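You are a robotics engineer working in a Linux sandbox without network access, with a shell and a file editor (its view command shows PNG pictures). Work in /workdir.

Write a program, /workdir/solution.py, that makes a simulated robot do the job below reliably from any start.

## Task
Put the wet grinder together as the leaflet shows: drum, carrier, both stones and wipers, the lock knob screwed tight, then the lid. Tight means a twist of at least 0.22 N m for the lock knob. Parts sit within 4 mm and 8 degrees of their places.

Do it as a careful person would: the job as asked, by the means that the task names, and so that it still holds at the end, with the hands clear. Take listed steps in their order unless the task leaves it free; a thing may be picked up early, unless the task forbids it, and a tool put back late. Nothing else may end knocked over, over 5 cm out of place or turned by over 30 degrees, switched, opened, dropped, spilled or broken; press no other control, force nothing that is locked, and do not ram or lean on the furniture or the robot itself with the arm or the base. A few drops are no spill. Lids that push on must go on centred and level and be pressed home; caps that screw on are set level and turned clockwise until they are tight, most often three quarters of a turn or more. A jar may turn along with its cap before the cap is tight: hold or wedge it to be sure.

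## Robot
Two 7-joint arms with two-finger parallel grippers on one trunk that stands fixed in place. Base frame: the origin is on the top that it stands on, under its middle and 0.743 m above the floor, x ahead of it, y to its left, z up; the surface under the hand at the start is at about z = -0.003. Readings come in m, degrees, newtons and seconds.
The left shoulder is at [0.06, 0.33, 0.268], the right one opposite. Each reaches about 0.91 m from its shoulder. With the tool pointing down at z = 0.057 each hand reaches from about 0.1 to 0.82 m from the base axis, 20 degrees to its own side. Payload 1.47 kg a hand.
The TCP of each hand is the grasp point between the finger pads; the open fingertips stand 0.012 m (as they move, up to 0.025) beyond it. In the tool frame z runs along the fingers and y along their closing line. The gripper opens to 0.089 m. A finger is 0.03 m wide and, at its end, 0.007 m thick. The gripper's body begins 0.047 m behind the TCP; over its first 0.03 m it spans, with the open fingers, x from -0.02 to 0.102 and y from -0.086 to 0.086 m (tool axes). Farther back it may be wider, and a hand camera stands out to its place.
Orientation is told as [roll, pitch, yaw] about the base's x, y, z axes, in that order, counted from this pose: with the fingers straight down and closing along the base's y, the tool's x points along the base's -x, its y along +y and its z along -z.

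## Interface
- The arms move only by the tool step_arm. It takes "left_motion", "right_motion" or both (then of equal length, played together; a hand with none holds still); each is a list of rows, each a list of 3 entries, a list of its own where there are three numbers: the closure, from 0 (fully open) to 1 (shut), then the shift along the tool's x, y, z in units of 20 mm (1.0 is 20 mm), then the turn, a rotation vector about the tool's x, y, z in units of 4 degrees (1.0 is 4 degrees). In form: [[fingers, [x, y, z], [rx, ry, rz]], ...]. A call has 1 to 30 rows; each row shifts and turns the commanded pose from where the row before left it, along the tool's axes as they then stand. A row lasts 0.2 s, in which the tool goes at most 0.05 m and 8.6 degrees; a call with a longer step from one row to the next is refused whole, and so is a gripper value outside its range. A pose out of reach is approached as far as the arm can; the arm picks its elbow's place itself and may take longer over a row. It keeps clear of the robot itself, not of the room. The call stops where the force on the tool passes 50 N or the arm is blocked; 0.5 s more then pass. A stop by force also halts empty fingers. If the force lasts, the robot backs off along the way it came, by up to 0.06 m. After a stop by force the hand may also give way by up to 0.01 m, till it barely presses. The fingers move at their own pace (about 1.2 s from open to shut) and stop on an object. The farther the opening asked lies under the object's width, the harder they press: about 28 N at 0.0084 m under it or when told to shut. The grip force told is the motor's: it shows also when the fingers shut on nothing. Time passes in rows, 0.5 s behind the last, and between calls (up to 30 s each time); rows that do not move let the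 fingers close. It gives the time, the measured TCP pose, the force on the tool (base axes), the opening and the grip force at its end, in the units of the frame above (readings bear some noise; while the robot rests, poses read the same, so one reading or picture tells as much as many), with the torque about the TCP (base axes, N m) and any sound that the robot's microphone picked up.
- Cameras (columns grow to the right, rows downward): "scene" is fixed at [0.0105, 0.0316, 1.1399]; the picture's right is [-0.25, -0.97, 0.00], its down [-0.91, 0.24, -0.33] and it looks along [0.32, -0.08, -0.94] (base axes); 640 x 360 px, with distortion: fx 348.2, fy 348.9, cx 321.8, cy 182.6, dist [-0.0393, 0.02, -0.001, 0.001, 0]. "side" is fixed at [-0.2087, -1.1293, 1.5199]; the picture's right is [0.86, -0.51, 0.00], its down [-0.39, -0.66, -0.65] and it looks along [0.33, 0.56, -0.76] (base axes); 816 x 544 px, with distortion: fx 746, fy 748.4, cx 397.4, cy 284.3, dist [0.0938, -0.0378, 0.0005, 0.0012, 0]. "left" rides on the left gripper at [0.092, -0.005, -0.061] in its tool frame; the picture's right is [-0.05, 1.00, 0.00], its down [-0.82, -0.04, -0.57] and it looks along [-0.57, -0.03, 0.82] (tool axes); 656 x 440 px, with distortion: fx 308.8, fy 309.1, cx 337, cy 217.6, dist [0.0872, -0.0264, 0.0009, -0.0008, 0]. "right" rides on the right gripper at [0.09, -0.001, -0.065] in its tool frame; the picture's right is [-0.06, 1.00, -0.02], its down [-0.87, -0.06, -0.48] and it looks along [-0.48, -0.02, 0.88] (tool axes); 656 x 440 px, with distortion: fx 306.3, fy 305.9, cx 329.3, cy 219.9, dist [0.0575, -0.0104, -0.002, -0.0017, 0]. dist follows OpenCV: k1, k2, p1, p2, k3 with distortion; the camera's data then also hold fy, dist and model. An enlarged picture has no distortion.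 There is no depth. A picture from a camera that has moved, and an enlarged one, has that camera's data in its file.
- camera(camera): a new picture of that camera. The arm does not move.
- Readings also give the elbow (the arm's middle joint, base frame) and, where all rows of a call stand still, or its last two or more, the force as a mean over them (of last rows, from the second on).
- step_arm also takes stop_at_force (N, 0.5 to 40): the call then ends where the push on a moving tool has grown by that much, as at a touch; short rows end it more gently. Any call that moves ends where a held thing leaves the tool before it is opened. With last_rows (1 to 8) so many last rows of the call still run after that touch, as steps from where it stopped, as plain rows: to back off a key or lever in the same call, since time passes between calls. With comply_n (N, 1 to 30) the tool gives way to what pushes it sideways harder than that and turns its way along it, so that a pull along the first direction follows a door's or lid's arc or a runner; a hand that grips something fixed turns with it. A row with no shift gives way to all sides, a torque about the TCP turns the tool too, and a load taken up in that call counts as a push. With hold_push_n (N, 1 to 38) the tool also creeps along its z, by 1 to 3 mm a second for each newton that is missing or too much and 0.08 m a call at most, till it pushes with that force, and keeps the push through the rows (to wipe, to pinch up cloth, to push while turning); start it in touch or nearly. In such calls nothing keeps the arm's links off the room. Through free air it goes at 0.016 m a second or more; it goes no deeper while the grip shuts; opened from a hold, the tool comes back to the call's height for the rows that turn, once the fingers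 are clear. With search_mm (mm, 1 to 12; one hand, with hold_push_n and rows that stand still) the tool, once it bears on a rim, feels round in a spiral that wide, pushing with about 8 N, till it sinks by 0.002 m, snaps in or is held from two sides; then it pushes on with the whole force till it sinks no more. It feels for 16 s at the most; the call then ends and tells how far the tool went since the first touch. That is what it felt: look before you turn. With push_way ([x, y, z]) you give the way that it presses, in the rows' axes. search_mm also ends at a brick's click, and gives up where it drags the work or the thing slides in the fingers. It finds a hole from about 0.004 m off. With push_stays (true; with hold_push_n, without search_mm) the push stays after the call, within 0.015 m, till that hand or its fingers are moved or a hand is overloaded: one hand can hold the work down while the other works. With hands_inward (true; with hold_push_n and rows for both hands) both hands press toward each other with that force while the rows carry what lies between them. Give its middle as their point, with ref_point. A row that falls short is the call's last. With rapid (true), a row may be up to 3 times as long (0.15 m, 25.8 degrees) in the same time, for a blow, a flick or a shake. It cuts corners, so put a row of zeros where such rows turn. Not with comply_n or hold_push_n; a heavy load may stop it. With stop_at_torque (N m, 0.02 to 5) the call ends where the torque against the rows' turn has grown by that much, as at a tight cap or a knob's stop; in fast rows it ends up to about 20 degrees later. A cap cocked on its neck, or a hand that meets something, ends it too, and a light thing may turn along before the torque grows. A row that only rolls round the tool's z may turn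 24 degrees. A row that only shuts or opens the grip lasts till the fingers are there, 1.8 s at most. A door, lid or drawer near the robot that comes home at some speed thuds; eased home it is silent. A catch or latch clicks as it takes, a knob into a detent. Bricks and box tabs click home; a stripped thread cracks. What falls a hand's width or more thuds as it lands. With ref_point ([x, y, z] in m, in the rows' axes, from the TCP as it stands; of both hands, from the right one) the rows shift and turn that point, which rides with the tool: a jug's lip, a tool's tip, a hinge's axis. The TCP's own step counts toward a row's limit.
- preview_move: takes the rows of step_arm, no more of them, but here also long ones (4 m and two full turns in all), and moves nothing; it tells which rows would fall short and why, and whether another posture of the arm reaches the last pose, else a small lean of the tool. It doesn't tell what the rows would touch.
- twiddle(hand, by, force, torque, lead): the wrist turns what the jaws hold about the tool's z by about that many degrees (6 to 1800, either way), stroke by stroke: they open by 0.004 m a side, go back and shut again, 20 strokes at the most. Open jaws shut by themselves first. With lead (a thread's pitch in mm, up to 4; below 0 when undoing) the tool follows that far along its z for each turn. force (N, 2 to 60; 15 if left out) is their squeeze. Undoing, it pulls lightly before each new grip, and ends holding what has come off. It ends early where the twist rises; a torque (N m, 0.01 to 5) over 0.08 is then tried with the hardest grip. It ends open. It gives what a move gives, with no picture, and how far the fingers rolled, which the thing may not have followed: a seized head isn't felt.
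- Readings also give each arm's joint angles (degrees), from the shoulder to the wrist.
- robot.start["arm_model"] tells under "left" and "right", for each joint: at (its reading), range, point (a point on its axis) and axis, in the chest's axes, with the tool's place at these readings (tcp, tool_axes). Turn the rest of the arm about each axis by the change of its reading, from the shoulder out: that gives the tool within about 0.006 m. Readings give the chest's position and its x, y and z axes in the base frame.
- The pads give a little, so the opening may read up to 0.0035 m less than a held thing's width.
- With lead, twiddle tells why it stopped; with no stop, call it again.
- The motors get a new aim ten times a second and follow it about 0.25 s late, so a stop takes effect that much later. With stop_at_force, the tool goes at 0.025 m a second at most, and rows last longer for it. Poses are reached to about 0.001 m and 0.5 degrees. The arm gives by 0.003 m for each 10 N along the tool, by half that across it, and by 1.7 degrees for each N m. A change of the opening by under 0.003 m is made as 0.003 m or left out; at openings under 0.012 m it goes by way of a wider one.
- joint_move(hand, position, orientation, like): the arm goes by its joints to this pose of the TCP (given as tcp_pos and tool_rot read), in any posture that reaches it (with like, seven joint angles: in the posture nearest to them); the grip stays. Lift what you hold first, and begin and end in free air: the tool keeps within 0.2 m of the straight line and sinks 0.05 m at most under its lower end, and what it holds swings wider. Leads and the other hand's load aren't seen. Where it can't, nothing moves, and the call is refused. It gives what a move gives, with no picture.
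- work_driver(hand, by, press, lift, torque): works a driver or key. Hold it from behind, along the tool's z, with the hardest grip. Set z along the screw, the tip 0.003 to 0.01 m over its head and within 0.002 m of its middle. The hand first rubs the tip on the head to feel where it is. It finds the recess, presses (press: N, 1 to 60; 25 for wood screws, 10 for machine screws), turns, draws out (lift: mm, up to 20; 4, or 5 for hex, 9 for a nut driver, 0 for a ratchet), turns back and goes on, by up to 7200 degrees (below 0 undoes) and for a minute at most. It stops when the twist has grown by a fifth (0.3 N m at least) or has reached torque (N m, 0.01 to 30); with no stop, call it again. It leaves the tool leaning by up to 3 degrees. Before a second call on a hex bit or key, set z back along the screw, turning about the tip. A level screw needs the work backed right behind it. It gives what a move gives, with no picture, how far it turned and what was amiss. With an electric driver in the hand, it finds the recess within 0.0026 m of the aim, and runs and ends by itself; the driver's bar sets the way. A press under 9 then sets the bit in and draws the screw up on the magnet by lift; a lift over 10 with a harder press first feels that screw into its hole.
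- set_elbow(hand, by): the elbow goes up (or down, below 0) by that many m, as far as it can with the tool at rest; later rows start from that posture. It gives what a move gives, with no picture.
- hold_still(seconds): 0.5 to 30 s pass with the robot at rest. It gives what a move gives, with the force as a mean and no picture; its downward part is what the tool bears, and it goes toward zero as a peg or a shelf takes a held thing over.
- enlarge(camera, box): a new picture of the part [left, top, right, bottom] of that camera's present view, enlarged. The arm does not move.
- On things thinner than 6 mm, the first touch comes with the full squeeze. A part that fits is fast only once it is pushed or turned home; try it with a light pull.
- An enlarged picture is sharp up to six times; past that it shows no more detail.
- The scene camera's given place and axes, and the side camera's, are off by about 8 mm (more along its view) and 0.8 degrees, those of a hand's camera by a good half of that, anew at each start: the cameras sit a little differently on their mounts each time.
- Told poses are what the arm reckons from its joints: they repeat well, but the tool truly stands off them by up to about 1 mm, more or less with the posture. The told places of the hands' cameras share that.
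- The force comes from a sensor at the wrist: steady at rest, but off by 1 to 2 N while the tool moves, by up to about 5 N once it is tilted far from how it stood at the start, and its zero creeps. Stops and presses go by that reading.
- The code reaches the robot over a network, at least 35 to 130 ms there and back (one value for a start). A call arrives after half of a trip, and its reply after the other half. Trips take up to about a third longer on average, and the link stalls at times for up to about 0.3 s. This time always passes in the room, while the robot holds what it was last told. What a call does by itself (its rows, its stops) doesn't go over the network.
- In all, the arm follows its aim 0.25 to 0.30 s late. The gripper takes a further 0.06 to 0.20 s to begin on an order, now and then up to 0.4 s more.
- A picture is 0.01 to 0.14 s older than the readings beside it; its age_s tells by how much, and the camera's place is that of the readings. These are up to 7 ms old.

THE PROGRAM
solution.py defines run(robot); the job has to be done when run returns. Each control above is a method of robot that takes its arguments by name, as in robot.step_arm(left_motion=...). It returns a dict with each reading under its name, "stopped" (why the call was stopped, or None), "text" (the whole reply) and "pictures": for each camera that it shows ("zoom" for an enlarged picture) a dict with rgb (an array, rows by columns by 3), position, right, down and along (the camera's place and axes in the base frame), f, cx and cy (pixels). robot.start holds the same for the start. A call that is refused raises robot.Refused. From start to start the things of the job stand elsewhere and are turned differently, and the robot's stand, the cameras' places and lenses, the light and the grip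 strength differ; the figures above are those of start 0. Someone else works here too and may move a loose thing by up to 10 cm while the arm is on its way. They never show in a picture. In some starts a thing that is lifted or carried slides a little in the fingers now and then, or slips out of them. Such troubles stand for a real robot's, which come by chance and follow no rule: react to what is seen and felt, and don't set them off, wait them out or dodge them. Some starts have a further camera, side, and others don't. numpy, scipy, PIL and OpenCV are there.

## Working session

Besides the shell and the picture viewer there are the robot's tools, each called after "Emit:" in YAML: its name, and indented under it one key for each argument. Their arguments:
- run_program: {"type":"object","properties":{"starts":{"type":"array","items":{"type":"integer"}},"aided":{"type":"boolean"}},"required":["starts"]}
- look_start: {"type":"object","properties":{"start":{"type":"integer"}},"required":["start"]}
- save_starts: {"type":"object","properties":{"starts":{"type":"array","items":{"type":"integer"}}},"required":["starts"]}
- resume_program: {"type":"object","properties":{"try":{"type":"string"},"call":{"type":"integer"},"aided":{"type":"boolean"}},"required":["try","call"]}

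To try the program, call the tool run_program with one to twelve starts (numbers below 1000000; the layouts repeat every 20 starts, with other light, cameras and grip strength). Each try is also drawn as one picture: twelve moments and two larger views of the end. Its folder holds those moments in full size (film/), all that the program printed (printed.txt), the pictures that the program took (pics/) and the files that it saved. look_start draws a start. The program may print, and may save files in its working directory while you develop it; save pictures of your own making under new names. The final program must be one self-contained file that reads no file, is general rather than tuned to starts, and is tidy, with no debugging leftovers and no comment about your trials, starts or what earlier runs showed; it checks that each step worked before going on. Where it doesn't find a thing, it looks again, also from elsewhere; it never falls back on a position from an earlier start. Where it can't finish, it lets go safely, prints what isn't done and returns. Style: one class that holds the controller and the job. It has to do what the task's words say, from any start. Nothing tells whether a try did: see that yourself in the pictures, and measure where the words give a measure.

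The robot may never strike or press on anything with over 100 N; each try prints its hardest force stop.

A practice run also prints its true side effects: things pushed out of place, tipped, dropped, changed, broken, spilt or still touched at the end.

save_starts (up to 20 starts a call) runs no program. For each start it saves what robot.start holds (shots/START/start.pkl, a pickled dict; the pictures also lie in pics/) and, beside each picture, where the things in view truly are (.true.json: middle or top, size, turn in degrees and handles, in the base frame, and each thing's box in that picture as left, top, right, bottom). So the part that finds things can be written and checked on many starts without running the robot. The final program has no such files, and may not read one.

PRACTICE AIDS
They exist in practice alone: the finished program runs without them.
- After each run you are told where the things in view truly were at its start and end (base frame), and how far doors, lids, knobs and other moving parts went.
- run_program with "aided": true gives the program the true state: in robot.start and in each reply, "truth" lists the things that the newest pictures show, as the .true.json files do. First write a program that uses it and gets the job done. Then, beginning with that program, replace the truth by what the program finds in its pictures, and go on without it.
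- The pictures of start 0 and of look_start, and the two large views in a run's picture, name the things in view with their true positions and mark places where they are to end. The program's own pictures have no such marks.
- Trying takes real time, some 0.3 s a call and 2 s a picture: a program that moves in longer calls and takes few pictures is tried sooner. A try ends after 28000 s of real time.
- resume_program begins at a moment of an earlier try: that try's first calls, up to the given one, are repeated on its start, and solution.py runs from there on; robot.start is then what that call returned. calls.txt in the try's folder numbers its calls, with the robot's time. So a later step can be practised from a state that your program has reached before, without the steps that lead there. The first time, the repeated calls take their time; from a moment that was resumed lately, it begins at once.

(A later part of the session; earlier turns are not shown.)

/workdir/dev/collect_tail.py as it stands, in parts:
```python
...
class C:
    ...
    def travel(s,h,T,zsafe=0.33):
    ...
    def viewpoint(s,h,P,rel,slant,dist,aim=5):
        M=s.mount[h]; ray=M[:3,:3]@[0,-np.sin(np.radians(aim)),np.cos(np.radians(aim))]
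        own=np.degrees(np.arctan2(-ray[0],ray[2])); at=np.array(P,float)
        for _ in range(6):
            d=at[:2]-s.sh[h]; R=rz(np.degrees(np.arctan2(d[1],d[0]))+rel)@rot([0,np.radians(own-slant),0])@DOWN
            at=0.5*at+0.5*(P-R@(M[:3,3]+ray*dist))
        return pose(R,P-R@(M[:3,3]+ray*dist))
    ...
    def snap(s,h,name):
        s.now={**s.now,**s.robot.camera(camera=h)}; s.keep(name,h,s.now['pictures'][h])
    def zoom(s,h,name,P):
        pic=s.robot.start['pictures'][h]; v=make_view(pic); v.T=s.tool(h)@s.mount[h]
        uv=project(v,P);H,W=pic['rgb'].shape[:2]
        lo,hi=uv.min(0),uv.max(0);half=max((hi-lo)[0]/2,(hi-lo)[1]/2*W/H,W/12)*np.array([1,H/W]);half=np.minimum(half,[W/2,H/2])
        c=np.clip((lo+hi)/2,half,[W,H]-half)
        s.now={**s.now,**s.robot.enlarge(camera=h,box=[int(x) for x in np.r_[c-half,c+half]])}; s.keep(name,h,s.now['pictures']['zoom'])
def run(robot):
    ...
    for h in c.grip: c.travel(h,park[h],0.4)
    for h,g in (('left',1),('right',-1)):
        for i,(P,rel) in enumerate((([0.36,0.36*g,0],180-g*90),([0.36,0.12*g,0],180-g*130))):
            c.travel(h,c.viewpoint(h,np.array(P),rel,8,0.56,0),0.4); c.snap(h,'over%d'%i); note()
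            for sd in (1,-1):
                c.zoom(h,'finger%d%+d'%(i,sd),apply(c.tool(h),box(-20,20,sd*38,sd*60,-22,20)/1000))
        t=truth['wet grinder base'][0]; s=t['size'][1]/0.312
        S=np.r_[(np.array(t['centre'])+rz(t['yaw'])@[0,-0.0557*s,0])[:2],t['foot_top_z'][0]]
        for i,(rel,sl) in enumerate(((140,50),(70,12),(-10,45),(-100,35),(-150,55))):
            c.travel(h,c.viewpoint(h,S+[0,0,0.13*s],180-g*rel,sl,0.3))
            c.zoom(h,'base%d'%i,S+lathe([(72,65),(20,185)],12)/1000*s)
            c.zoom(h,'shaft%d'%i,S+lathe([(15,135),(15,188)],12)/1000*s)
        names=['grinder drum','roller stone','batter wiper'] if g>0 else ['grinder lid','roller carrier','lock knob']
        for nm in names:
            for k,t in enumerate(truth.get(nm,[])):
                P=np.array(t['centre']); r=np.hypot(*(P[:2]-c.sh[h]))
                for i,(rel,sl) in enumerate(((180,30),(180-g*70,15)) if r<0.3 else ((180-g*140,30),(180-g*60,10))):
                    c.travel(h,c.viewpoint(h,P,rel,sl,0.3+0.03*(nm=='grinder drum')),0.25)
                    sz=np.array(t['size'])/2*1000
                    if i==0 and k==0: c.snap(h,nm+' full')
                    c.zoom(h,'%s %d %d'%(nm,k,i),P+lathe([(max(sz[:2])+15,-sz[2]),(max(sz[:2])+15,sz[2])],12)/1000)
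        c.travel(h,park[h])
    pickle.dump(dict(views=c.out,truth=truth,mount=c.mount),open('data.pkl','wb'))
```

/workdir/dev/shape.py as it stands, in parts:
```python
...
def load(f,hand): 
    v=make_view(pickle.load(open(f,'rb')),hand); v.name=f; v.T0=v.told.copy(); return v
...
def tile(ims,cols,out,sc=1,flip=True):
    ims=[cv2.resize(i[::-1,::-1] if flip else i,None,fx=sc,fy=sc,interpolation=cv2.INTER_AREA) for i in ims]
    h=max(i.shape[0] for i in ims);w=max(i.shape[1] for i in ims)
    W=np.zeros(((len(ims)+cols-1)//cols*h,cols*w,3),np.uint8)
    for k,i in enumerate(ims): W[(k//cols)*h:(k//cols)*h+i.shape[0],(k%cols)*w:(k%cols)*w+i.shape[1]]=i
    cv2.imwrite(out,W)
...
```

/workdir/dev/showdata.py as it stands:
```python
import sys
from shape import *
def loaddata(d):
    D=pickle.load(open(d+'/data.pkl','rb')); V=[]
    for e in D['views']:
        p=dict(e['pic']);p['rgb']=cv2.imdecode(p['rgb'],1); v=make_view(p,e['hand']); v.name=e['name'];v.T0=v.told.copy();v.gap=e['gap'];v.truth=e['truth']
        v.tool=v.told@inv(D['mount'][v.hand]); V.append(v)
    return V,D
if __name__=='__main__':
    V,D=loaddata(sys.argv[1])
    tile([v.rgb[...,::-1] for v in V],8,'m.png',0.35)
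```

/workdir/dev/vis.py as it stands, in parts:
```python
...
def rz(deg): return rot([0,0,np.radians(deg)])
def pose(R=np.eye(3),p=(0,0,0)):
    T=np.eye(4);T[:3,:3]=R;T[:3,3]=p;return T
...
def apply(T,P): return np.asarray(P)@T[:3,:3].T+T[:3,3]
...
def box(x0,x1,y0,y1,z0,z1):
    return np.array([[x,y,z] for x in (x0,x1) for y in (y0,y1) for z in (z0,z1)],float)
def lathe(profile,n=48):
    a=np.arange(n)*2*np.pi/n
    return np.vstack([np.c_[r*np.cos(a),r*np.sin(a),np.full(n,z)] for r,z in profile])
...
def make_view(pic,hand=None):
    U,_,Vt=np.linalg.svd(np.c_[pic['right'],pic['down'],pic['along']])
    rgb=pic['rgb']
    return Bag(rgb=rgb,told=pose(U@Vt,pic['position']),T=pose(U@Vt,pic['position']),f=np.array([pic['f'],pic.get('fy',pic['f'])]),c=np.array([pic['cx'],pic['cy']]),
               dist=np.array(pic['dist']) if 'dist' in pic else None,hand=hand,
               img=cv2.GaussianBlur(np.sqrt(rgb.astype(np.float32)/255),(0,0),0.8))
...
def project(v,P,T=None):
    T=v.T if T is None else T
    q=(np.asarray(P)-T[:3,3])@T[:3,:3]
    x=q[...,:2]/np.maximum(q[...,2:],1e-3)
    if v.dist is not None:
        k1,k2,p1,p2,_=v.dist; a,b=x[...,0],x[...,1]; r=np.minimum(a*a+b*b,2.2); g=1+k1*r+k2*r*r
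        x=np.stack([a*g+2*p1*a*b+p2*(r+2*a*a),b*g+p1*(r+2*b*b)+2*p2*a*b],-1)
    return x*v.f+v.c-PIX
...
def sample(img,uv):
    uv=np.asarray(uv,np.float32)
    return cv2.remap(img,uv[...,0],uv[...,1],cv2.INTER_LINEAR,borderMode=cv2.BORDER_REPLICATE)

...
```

View /workdir/dev/m.png

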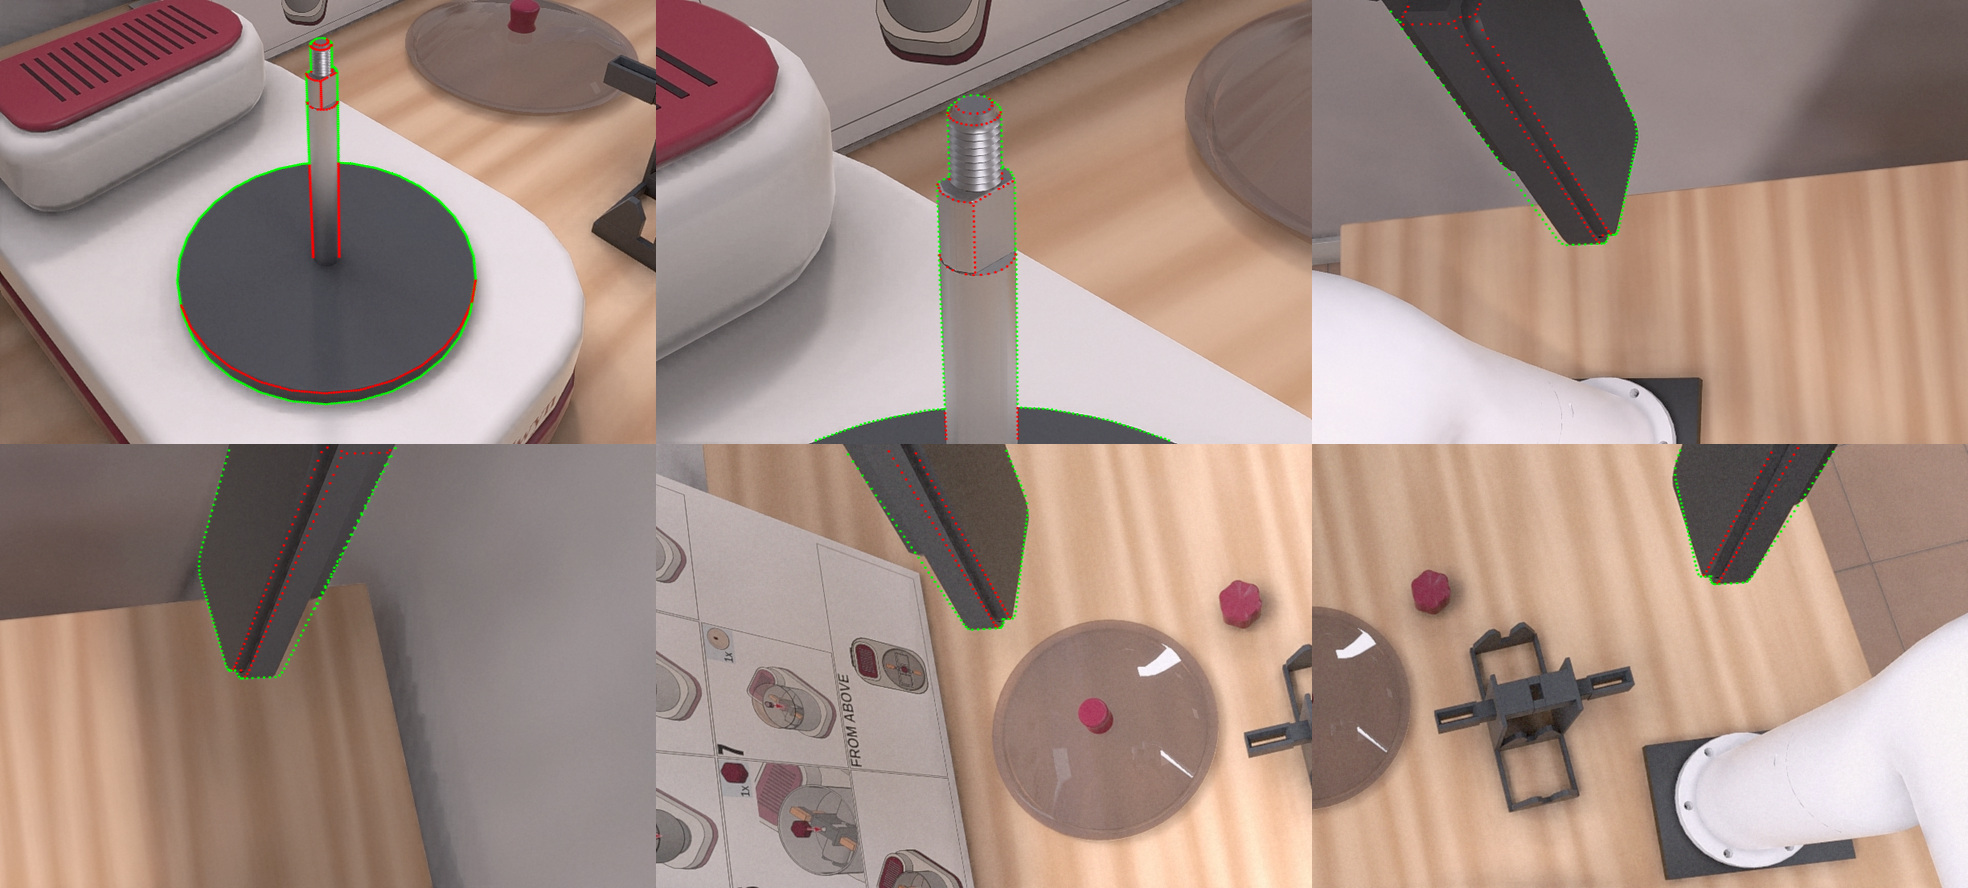

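```bash
cd /workdir
python3 - <<'E'
s=open('dev/collect_tail.py').read()
a=s.index("        for i,(rel,sl) in enumerate(((140,50)");b=s.index("        names=")
s=s[:a]+'''        for i,(rel,sl,ds) in enumerate(((145,52,0.24),(80,10,0.4),(10,12,0.21),(-70,35,0.4),(-130,48,0.24))):
            c.travel(h,c.viewpoint(h,S+[0,0,0.13*s],180-g*rel,sl,ds))
            P=lathe([(72,65),(20,185)],12)
            if ds>0.3: P=np.vstack([P,box(-75,75,110,205,100,125)@rz(t['yaw']).T])
            c.zoom(h,'base%d'%i,S+P/1000*s)
'''+s[b:]
s=s.replace("                    if i==0 and k==0: c.snap(h,nm+' full')\n","")
open('dev/collect_tail.py','w').write(s)
E
cat dev/vis.py dev/collect_tail.py > solution.py
```

```text
(no output)
```

Emit:
run_program:
  starts: [40,41,43,44,45,46,49,51,52,59]
  aided: true

```text
start 40: the program ran to its end; ended at 133 s after 74 calls; force stops 0; side effects: none; picture: runs/009_start40/film.png
truly, at the start (base frame, m): wet grinder base middle [0.37, -0.07, 0.086], turned -80.0 degrees; grinder drum middle [0.46, 0.227, 0.05], turned -60.0 degrees; roller carrier middle [0.287, -0.352, 0.037], turned -77.0 degrees; roller stone middle [0.297, 0.224, 0.031], turned -173.0 degrees; roller stone middle [0.305, 0.142, 0.031], turned -168.0 degrees; batter wiper middle [0.283, 0.325, 0.05], turned 93.0 degrees; batter wiper middle [0.275, 0.287, 0.05], turned 102.0 degrees; grinder lid middle [0.531, -0.314, 0.02], turned -95.0 degrees; lock knob middle [0.345, -0.455, 0.008], turned -54.0 degrees; wet grinder leaflet middle [0.76, -0.327, 0.122], turned -79.0 degrees; roller holder middle [0.286, 0.233, 0.015], turned -78.0 degrees
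truly, at the end (base frame, m): wet grinder base middle [0.37, -0.07, 0.086], turned -80.0 degrees; grinder drum middle [0.46, 0.227, 0.05], turned -60.0 degrees; roller carrier middle [0.287, -0.352, 0.037], turned -77.0 degrees; roller stone middle [0.297, 0.224, 0.031], turned -173.0 degrees; roller stone middle [0.305, 0.142, 0.031], turned -168.0 degrees; batter wiper middle [0.283, 0.325, 0.05], turned 93.0 degrees; batter wiper middle [0.275, 0.287, 0.05], turned 102.0 degrees; grinder lid middle [0.531, -0.314, 0.02], turned -95.0 degrees; lock knob middle [0.345, -0.455, 0.008], turned -54.0 degrees

start 41: the program ran to its end; ended at 134 s after 74 calls; force stops 0; side effects: none; picture: runs/009_start41/film.png
truly, at the start (base frame, m): wet grinder base middle [0.439, 0.082, 0.088], turned -91.0 degrees; grinder drum middle [0.487, 0.317, 0.048], turned -107.0 degrees; roller carrier middle [0.279, -0.202, 0.034], turned -85.0 degrees; roller stone middle [0.209, 0.309, 0.027], turned 178.0 degrees; roller stone middle [0.207, 0.219, 0.027], turned 178.0 degrees; batter wiper middle [0.213, 0.434, 0.048], turned -92.0 degrees; batter wiper middle [0.212, 0.381, 0.048], turned 88.0 degrees; grinder lid middle [0.484, -0.262, 0.015], turned -104.0 degrees; lock knob middle [0.261, -0.321, 0.002], turned -104.0 degrees; roller holder middle [0.21, 0.321, 0.01], turned -92.0 degrees
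truly, at the end (base frame, m): wet grinder base middle [0.439, 0.082, 0.088], turned -91.0 degrees; grinder drum middle [0.487, 0.317, 0.048], turned -107.0 degrees; roller carrier middle [0.279, -0.202, 0.034], turned -85.0 degrees; roller stone middle [0.209, 0.309, 0.027], turned 178.0 degrees; roller stone middle [0.207, 0.219, 0.027], turned 178.0 degrees; batter wiper middle [0.213, 0.434, 0.048], turned -92.0 degrees; batter wiper middle [0.212, 0.381, 0.048], turned 88.0 degrees; grinder lid middle [0.484, -0.262, 0.015], turned -104.0 degrees; lock knob middle [0.261, -0.321, 0.002], turned -104.0 degrees
left [  0.14  -9.29   0.24 110.03 -10.22  -3.73] err [ 0.9  0.2 -5.9] 0.18 [6.1, -81.6, -9.0, 164.4, 1.5, 94.2, -74.6] 0.362 None

start 43: the program ran to its end; ended at 139 s after 75 calls; force stops 0; side effects: none; picture: runs/009_start43/film.png
truly, at the start (base frame, m): wet grinder base middle [0.42, 0.089, 0.091], turned -98.0 degrees; grinder drum middle [0.532, 0.357, 0.052], turned -111.0 degrees; roller carrier middle [0.204, -0.152, 0.038], turned -84.0 degrees; roller stone middle [0.341, 0.409, 0.032], turned 169.0 degrees; roller stone middle [0.324, 0.323, 0.032], turned 169.0 degrees; batter wiper middle [0.349, 0.514, 0.052], turned 88.0 degrees; batter wiper middle [0.355, 0.479, 0.052], turned 79.0 degrees; grinder lid middle [0.444, -0.285, 0.02], turned -103.0 degrees; lock knob middle [0.219, -0.295, 0.007], turned -102.0 degrees; roller holder middle [0.343, 0.421, 0.015], turned -101.0 degrees; wet grinder leaflet middle [0.668, -0.283, 0.132], turned -99.0 degrees
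truly, at the end (base frame, m): wet grinder base middle [0.42, 0.089, 0.091], turned -98.0 degrees; grinder drum middle [0.532, 0.357, 0.052], turned -111.0 degrees; roller carrier middle [0.204, -0.152, 0.038], turned -84.0 degrees; roller stone middle [0.341, 0.409, 0.032], turned 169.0 degrees; roller stone middle [0.324, 0.323, 0.032], turned 169.0 degrees; batter wiper middle [0.349, 0.514, 0.052], turned 88.0 degrees; batter wiper middle [0.355, 0.479, 0.052], turned 79.0 degrees; grinder lid middle [0.444, -0.285, 0.02], turned -103.0 degrees; lock knob middle [0.219, -0.295, 0.007], turned -102.0 degrees; roller holder middle [0.343, 0.421, 0.015], turned -101.0 degrees

start 44: the program ran to its end; ended at 136 s after 75 calls; force stops 0; side effects: none; picture: runs/009_start44/film.png
truly, at the start (base frame, m): wet grinder base middle [0.394, 0.071, 0.09], turned -113.0 degrees; grinder drum middle [0.549, 0.268, 0.05], turned -81.0 degrees; roller carrier middle [0.198, -0.15, 0.035], turned -86.0 degrees; roller stone middle [0.379, 0.358, 0.028], turned 145.0 degrees; roller stone middle [0.327, 0.284, 0.028], turned 145.0 degrees; batter wiper middle [0.453, 0.463, 0.049], turned 55.0 degrees; batter wiper middle [0.419, 0.438, 0.049], turned 58.0 degrees; grinder lid middle [0.403, -0.244, 0.016], turned -101.0 degrees; lock knob middle [0.218, -0.292, 0.003], turned -112.0 degrees; roller holder middle [0.386, 0.369, 0.011], turned -125.0 degrees
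truly, at the end (base frame, m): wet grinder base middle [0.394, 0.071, 0.09], turned -113.0 degrees; grinder drum middle [0.549, 0.268, 0.05], turned -81.0 degrees; roller carrier middle [0.198, -0.15, 0.035], turned -86.0 degrees; roller stone middle [0.379, 0.358, 0.028], turned 145.0 degrees; roller stone middle [0.327, 0.284, 0.028], turned 145.0 degrees; batter wiper middle [0.453, 0.463, 0.049], turned 55.0 degrees; batter wiper middle [0.419, 0.438, 0.049], turned 58.0 degrees; grinder lid middle [0.403, -0.244, 0.016], turned -101.0 degrees; lock knob middle [0.218, -0.292, 0.003], turned -112.0 degrees; roller holder middle [0.386, 0.369, 0.011], turned -125.0 degrees

start 45: the program ran to its end; ended at 133 s after 74 calls; force stops 0; side effects: none; picture: runs/009_start45/film.png
truly, at the start (base frame, m): wet grinder base middle [0.442, 0.048, 0.088], turned -65.0 degrees; grinder drum middle [0.387, 0.36, 0.05], turned -61.0 degrees; roller carrier middle [0.322, -0.233, 0.037], turned -65.0 degrees; roller stone middle [0.204, 0.249, 0.031], turned -168.0 degrees; roller stone middle [0.229, 0.167, 0.031], turned -172.0 degrees; batter wiper middle [0.18, 0.365, 0.05], turned 102.0 degrees; batter wiper middle [0.185, 0.333, 0.05], turned 89.0 degrees; grinder lid middle [0.522, -0.202, 0.019], turned -86.0 degrees; lock knob middle [0.411, -0.334, 0.007], turned -72.0 degrees; roller holder middle [0.202, 0.26, 0.015], turned -78.0 degrees
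truly, at the end (base frame, m): wet grinder base middle [0.442, 0.048, 0.088], turned -65.0 degrees; grinder drum middle [0.387, 0.36, 0.05], turned -61.0 degrees; roller carrier middle [0.322, -0.233, 0.037], turned -65.0 degrees; roller stone middle [0.204, 0.249, 0.031], turned -168.0 degrees; roller stone middle [0.229, 0.167, 0.031], turned -172.0 degrees; batter wiper middle [0.18, 0.365, 0.05], turned 102.0 degrees; batter wiper middle [0.185, 0.333, 0.05], turned 89.0 degrees; grinder lid middle [0.522, -0.202, 0.019], turned -86.0 degrees; lock knob middle [0.411, -0.334, 0.007], turned -72.0 degrees

start 46: the program ran to its end; ended at 132 s after 74 calls; force stops 0; side effects: none; picture: runs/009_start46/film.png
truly, at the start (base frame, m): wet grinder base middle [0.405, 0.02, 0.084], turned -99.0 degrees; grinder drum middle [0.515, 0.226, 0.048], turned -100.0 degrees; roller carrier middle [0.253, -0.214, 0.035], turned -98.0 degrees; roller stone middle [0.303, 0.275, 0.028], turned 171.0 degrees; roller stone middle [0.29, 0.194, 0.028], turned 171.0 degrees; batter wiper middle [0.321, 0.391, 0.047], turned 81.0 degrees; batter wiper middle [0.313, 0.342, 0.047], turned 81.0 degrees; grinder lid middle [0.359, -0.442, 0.017], turned -99.0 degrees; lock knob middle [0.186, -0.34, 0.005], turned -85.0 degrees; roller holder middle [0.304, 0.287, 0.012], turned -99.0 degrees; wet grinder leaflet middle [0.639, -0.478, 0.127], turned -104.0 degrees
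truly, at the end (base frame, m): wet grinder base middle [0.405, 0.02, 0.084], turned -99.0 degrees; grinder drum middle [0.515, 0.226, 0.048], turned -100.0 degrees; roller carrier middle [0.253, -0.214, 0.035], turned -98.0 degrees; roller stone middle [0.303, 0.275, 0.028], turned 171.0 degrees; roller stone middle [0.29, 0.194, 0.028], turned 171.0 degrees; batter wiper middle [0.321, 0.391, 0.047], turned 81.0 degrees; batter wiper middle [0.313, 0.342, 0.047], turned 81.0 degrees; grinder lid middle [0.359, -0.442, 0.017], turned -99.0 degrees; lock knob middle [0.186, -0.34, 0.005], turned -85.0 degrees
right [  0.14  -8.3    0.22 250.15   8.51  -3.07] err [  2.6   0.5 -15.3] 0.18 [-10.5, -81.2, -7.8, 165.2, 0.8, 93.4, -73.6] 0.3641 None

start 49: the program ran to its end; ended at 130 s after 74 calls; force stops 0; side effects: none; picture: runs/009_start49/film.png
truly, at the start (base frame, m): wet grinder base middle [0.363, 0.052, 0.092], turned -115.0 degrees; grinder drum middle [0.55, 0.273, 0.051], turned -93.0 degrees; roller carrier middle [0.223, -0.172, 0.037], turned -104.0 degrees; roller stone middle [0.317, 0.364, 0.03], turned -174.0 degrees; roller stone middle [0.327, 0.273, 0.03], turned -174.0 degrees; batter wiper middle [0.289, 0.507, 0.051], turned 99.0 degrees; batter wiper middle [0.289, 0.459, 0.051], turned 94.0 degrees; grinder lid middle [0.402, -0.285, 0.017], turned -105.0 degrees; lock knob middle [0.207, -0.327, 0.004], turned -73.0 degrees; roller holder middle [0.315, 0.377, 0.012], turned -84.0 degrees
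truly, at the end (base frame, m): wet grinder base middle [0.363, 0.052, 0.092], turned -115.0 degrees; grinder drum middle [0.55, 0.273, 0.051], turned -93.0 degrees; roller carrier middle [0.223, -0.172, 0.037], turned -104.0 degrees; roller stone middle [0.317, 0.364, 0.03], turned -174.0 degrees; roller stone middle [0.327, 0.273, 0.03], turned -174.0 degrees; batter wiper middle [0.289, 0.507, 0.051], turned 99.0 degrees; batter wiper middle [0.289, 0.459, 0.051], turned 94.0 degrees; grinder lid middle [0.402, -0.285, 0.017], turned -105.0 degrees; lock knob middle [0.207, -0.327, 0.004], turned -73.0 degrees; roller holder middle [0.315, 0.377, 0.012], turned -84.0 degrees; wet grinder leaflet middle [0.619, -0.406, 0.129], turned -106.0 degrees

start 51: the program ran to its end; ended at 131 s after 74 calls; force stops 0; side effects: none; picture: runs/009_start51/film.png
truly, at the start (base frame, m): wet grinder base middle [0.43, 0.012, 0.095], turned -90.0 degrees; grinder drum middle [0.539, 0.278, 0.056], turned -90.0 degrees; roller carrier middle [0.269, -0.214, 0.042], turned -91.0 degrees; roller stone middle [0.383, 0.288, 0.036], turned 179.0 degrees; roller stone middle [0.382, 0.2, 0.036], turned 179.0 degrees; batter wiper middle [0.4, 0.396, 0.056], turned 73.0 degrees; batter wiper middle [0.385, 0.36, 0.056], turned 89.0 degrees; grinder lid middle [0.425, -0.358, 0.024], turned -93.0 degrees; lock knob middle [0.185, -0.332, 0.011], turned -89.0 degrees; roller holder middle [0.384, 0.3, 0.019], turned -91.0 degrees
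truly, at the end (base frame, m): wet grinder base middle [0.43, 0.012, 0.095], turned -90.0 degrees; grinder drum middle [0.539, 0.278, 0.056], turned -90.0 degrees; roller carrier middle [0.269, -0.214, 0.042], turned -91.0 degrees; roller stone middle [0.383, 0.288, 0.036], turned 179.0 degrees; roller stone middle [0.382, 0.2, 0.036], turned 179.0 degrees; batter wiper middle [0.4, 0.396, 0.056], turned 73.0 degrees; batter wiper middle [0.385, 0.36, 0.056], turned 89.0 degrees; grinder lid middle [0.425, -0.358, 0.024], turned -93.0 degrees; lock knob middle [0.185, -0.332, 0.011], turned -89.0 degrees; roller holder middle [0.384, 0.3, 0.019], turned -91.0 degrees
right [  0.11   0.3    0.22 249.97   8.27  -3.02] err [  9.    9.9 -27.6] 10.71 [12.4, -83.4, -12.7, 162.0, -5.7, 98.6, -50.2] 0.3531 None

start 52: the program ran to its end; ended at 139 s after 75 calls; force stops 0; side effects: none; picture: runs/009_start52/film.png
truly, at the start (base frame, m): wet grinder base middle [0.364, -0.136, 0.094], turned -80.0 degrees; grinder drum middle [0.391, 0.154, 0.052], turned -93.0 degrees; roller carrier middle [0.252, -0.433, 0.037], turned -84.0 degrees; roller stone middle [0.097, 0.085, 0.031], turned -179.0 degrees; roller stone middle [0.112, -0.008, 0.031], turned 6.0 degrees; batter wiper middle [0.099, 0.232, 0.052], turned 100.0 degrees; batter wiper middle [0.099, 0.162, 0.052], turned 94.0 degrees; grinder lid middle [0.464, -0.475, 0.017], turned -76.0 degrees; lock knob middle [0.326, -0.574, 0.003], turned -85.0 degrees; wet grinder leaflet middle [0.704, -0.435, 0.124], turned -83.0 degrees
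truly, at the end (base frame, m): wet grinder base middle [0.364, -0.136, 0.094], turned -80.0 degrees; grinder drum middle [0.391, 0.154, 0.052], turned -93.0 degrees; roller carrier middle [0.252, -0.433, 0.037], turned -84.0 degrees; roller stone middle [0.097, 0.085, 0.031], turned -179.0 degrees; roller stone middle [0.112, -0.008, 0.031], turned 6.0 degrees; batter wiper middle [0.099, 0.232, 0.052], turned 100.0 degrees; batter wiper middle [0.099, 0.162, 0.052], turned 94.0 degrees; grinder lid middle [0.464, -0.475, 0.017], turned -76.0 degrees; lock knob middle [0.326, -0.574, 0.003], turned -85.0 degrees
left [  0.11 -68.21   0.27 110.    -7.87  -2.86] err [ 2.6 -9.1  1.8] 12.86 [83.2, -82.9, -12.1, 158.6, -6.2, 101.4, -45.6] 0.3549 None

start 59: the program ran to its end; ended at 135 s after 75 calls; force stops 0; side effects: none; picture: runs/009_start59/film.png
truly, at the start (base frame, m): wet grinder base middle [0.417, -0.237, 0.088], turned -88.0 degrees; grinder drum middle [0.445, -0.013, 0.052], turned -83.0 degrees; roller carrier middle [0.182, -0.492, 0.039], turned -117.0 degrees; roller stone middle [0.141, -0.081, 0.033], turned -21.0 degrees; roller stone middle [0.11, -0.157, 0.033], turned 158.0 degrees; batter wiper middle [0.184, 0.026, 0.052], turned 68.0 degrees; batter wiper middle [0.166, -0.019, 0.052], turned -114.0 degrees; grinder lid middle [0.401, -0.609, 0.022], turned -125.0 degrees; lock knob middle [0.217, -0.597, 0.01], turned -116.0 degrees
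truly, at the end (base frame, m): wet grinder base middle [0.417, -0.237, 0.088], turned -88.0 degrees; grinder drum middle [0.445, -0.013, 0.052], turned -83.0 degrees; roller carrier middle [0.182, -0.492, 0.039], turned -117.0 degrees; roller stone middle [0.141, -0.081, 0.033], turned -21.0 degrees; roller stone middle [0.11, -0.157, 0.033], turned 158.0 degrees; batter wiper middle [0.184, 0.026, 0.052], turned 68.0 degrees; batter wiper middle [0.166, -0.019, 0.052], turned -114.0 degrees; grinder lid middle [0.401, -0.609, 0.022], turned -125.0 degrees; lock knob middle [0.217, -0.597, 0.01], turned -116.0 degrees
left [  0.66 -61.3    0.44  99.97 -12.91  -2.27] err [ 5.5 22.2 31.9] 21.65 [56.4, 42.1, 14.3, 27.6, -5.2, 102.6, -95.1] 0.4508 None
left [  0.66 -51.09   0.42 249.59 -11.14   4.15] err [-47.7  -8.8  51.9] 43.93 [53.4, 50.4, -3.7, 17.5, 10.2, 109.3, 30.5] 0.414 None
left [  0.46 -88.94   0.24  40.12   4.44  -5.27] err [-11.7  33.2  -6.7] 29.76 [64.7, -10.4, 18.8, 125.3, 4.5, 58.9, -118.4] 0.565 None
left [  0.49 -81.06   0.25 119.9  -11.37  -6.54] err [ 3.8 51.6 -2.7] 59.75 [64.7, -10.5, 18.7, 125.4, 4.5, 58.9, -118.3] 0.565 None
```

```bash
cd /workdir/dev; cat > probe.py <<'E'
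from showdata import *
import g_fing
np.set_printoptions(suppress=True,precision=1)
V,D=loaddata('../runs/009_start40'); t=D['truth']['wet grinder base'][0]
T=pose(rz(t['yaw']),[0.3151,-0.0799,-0.003])
vs=[v for v in V if v.name in('base1','base3')]
for z in (95,100,105,110,115,120):
    out=[]
    for v in vs:
        X,Y=np.meshgrid(np.arange(-90,90,.5),np.arange(90,220,.5))
        im=sample(v.rgb,project(v,apply(T,np.dstack([X,Y,X*0+z])/1000))).astype(float)
        m=(im[...,0]>1.6*im[...,1])&(im[...,0]>1.3*im[...,2])&(im[...,2]>0.9*im[...,1])
        m=cv2.morphologyEx(m.astype(np.uint8),cv2.MORPH_CLOSE,np.ones((9,9)))
        n,l,st,c=cv2.connectedComponentsWithStats(m);k=1+st[1:,4].argmax()
        out.append(np.array([X[l==k].min(),X[l==k].max(),Y[l==k].min(),Y[l==k].max()]))
    print(z,*out)
ims=[]
for d in ('008_start32','009_start52','009_start59'):
    V,D=loaddata('../runs/'+d)
    ims+=[v.rgb[...,::-1] for v in V if v.name in (('roller stone full',) if d[2]=='8' else ('over1',)) and v.hand=='left']
import pickle
for s in (0,12):
    p=pickle.load(open(f'../shots/{s}/start.pkl','rb'))['pictures']['side'];v=make_view(p)
    u=project(v,np.array([0,0,0.08])).astype(int); im=v.rgb[max(0,u[1]-70):u[1]+70,max(0,u[0]-100):u[0]+100,::-1]
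    ims.append(cv2.resize(im,None,fx=3,fy=3,interpolation=cv2.INTER_CUBIC)[::-1,::-1])
tile(ims,3,'m.png',0.8)
E
python3 probe.py
```

```text
95 [-73.   65.  115.5 191. ] [-75.5  76.5 114.  219.5] [-74.   65.  121.  196.5] [-68.5  70.5 113.5 188. ]
100 [-71.5  65.  114.  188. ] [-75.5  74.5 115.5 219.5] [-74.   63.5 119.5 194. ] [-65.   72.  113.5 187.5]
105 [-70.   65.  112.  185.5] [-76.   72.  116.5 219.5] [-74.   62.  117.5 191. ] [-61.5  73.5 114.  187. ]
110 [-68.5  65.  110.  182.5] [-76.5  69.5 118.  219.5] [-73.5  60.5 115.5 188.5] [-58.   75.  114.5 186. ]
115 [-67.   65.  108.5 180. ] [-76.5  67.  119.5 219.5] [-73.5  59.  114.  185.5] [-54.5  77.  114.5 185.5]
120 [-65.   65.  106.5 177. ] [-77.   64.5 120.5 219.5] [-73.5  57.5 112.  183. ] [-51.   78.5 115.  184.5]
```

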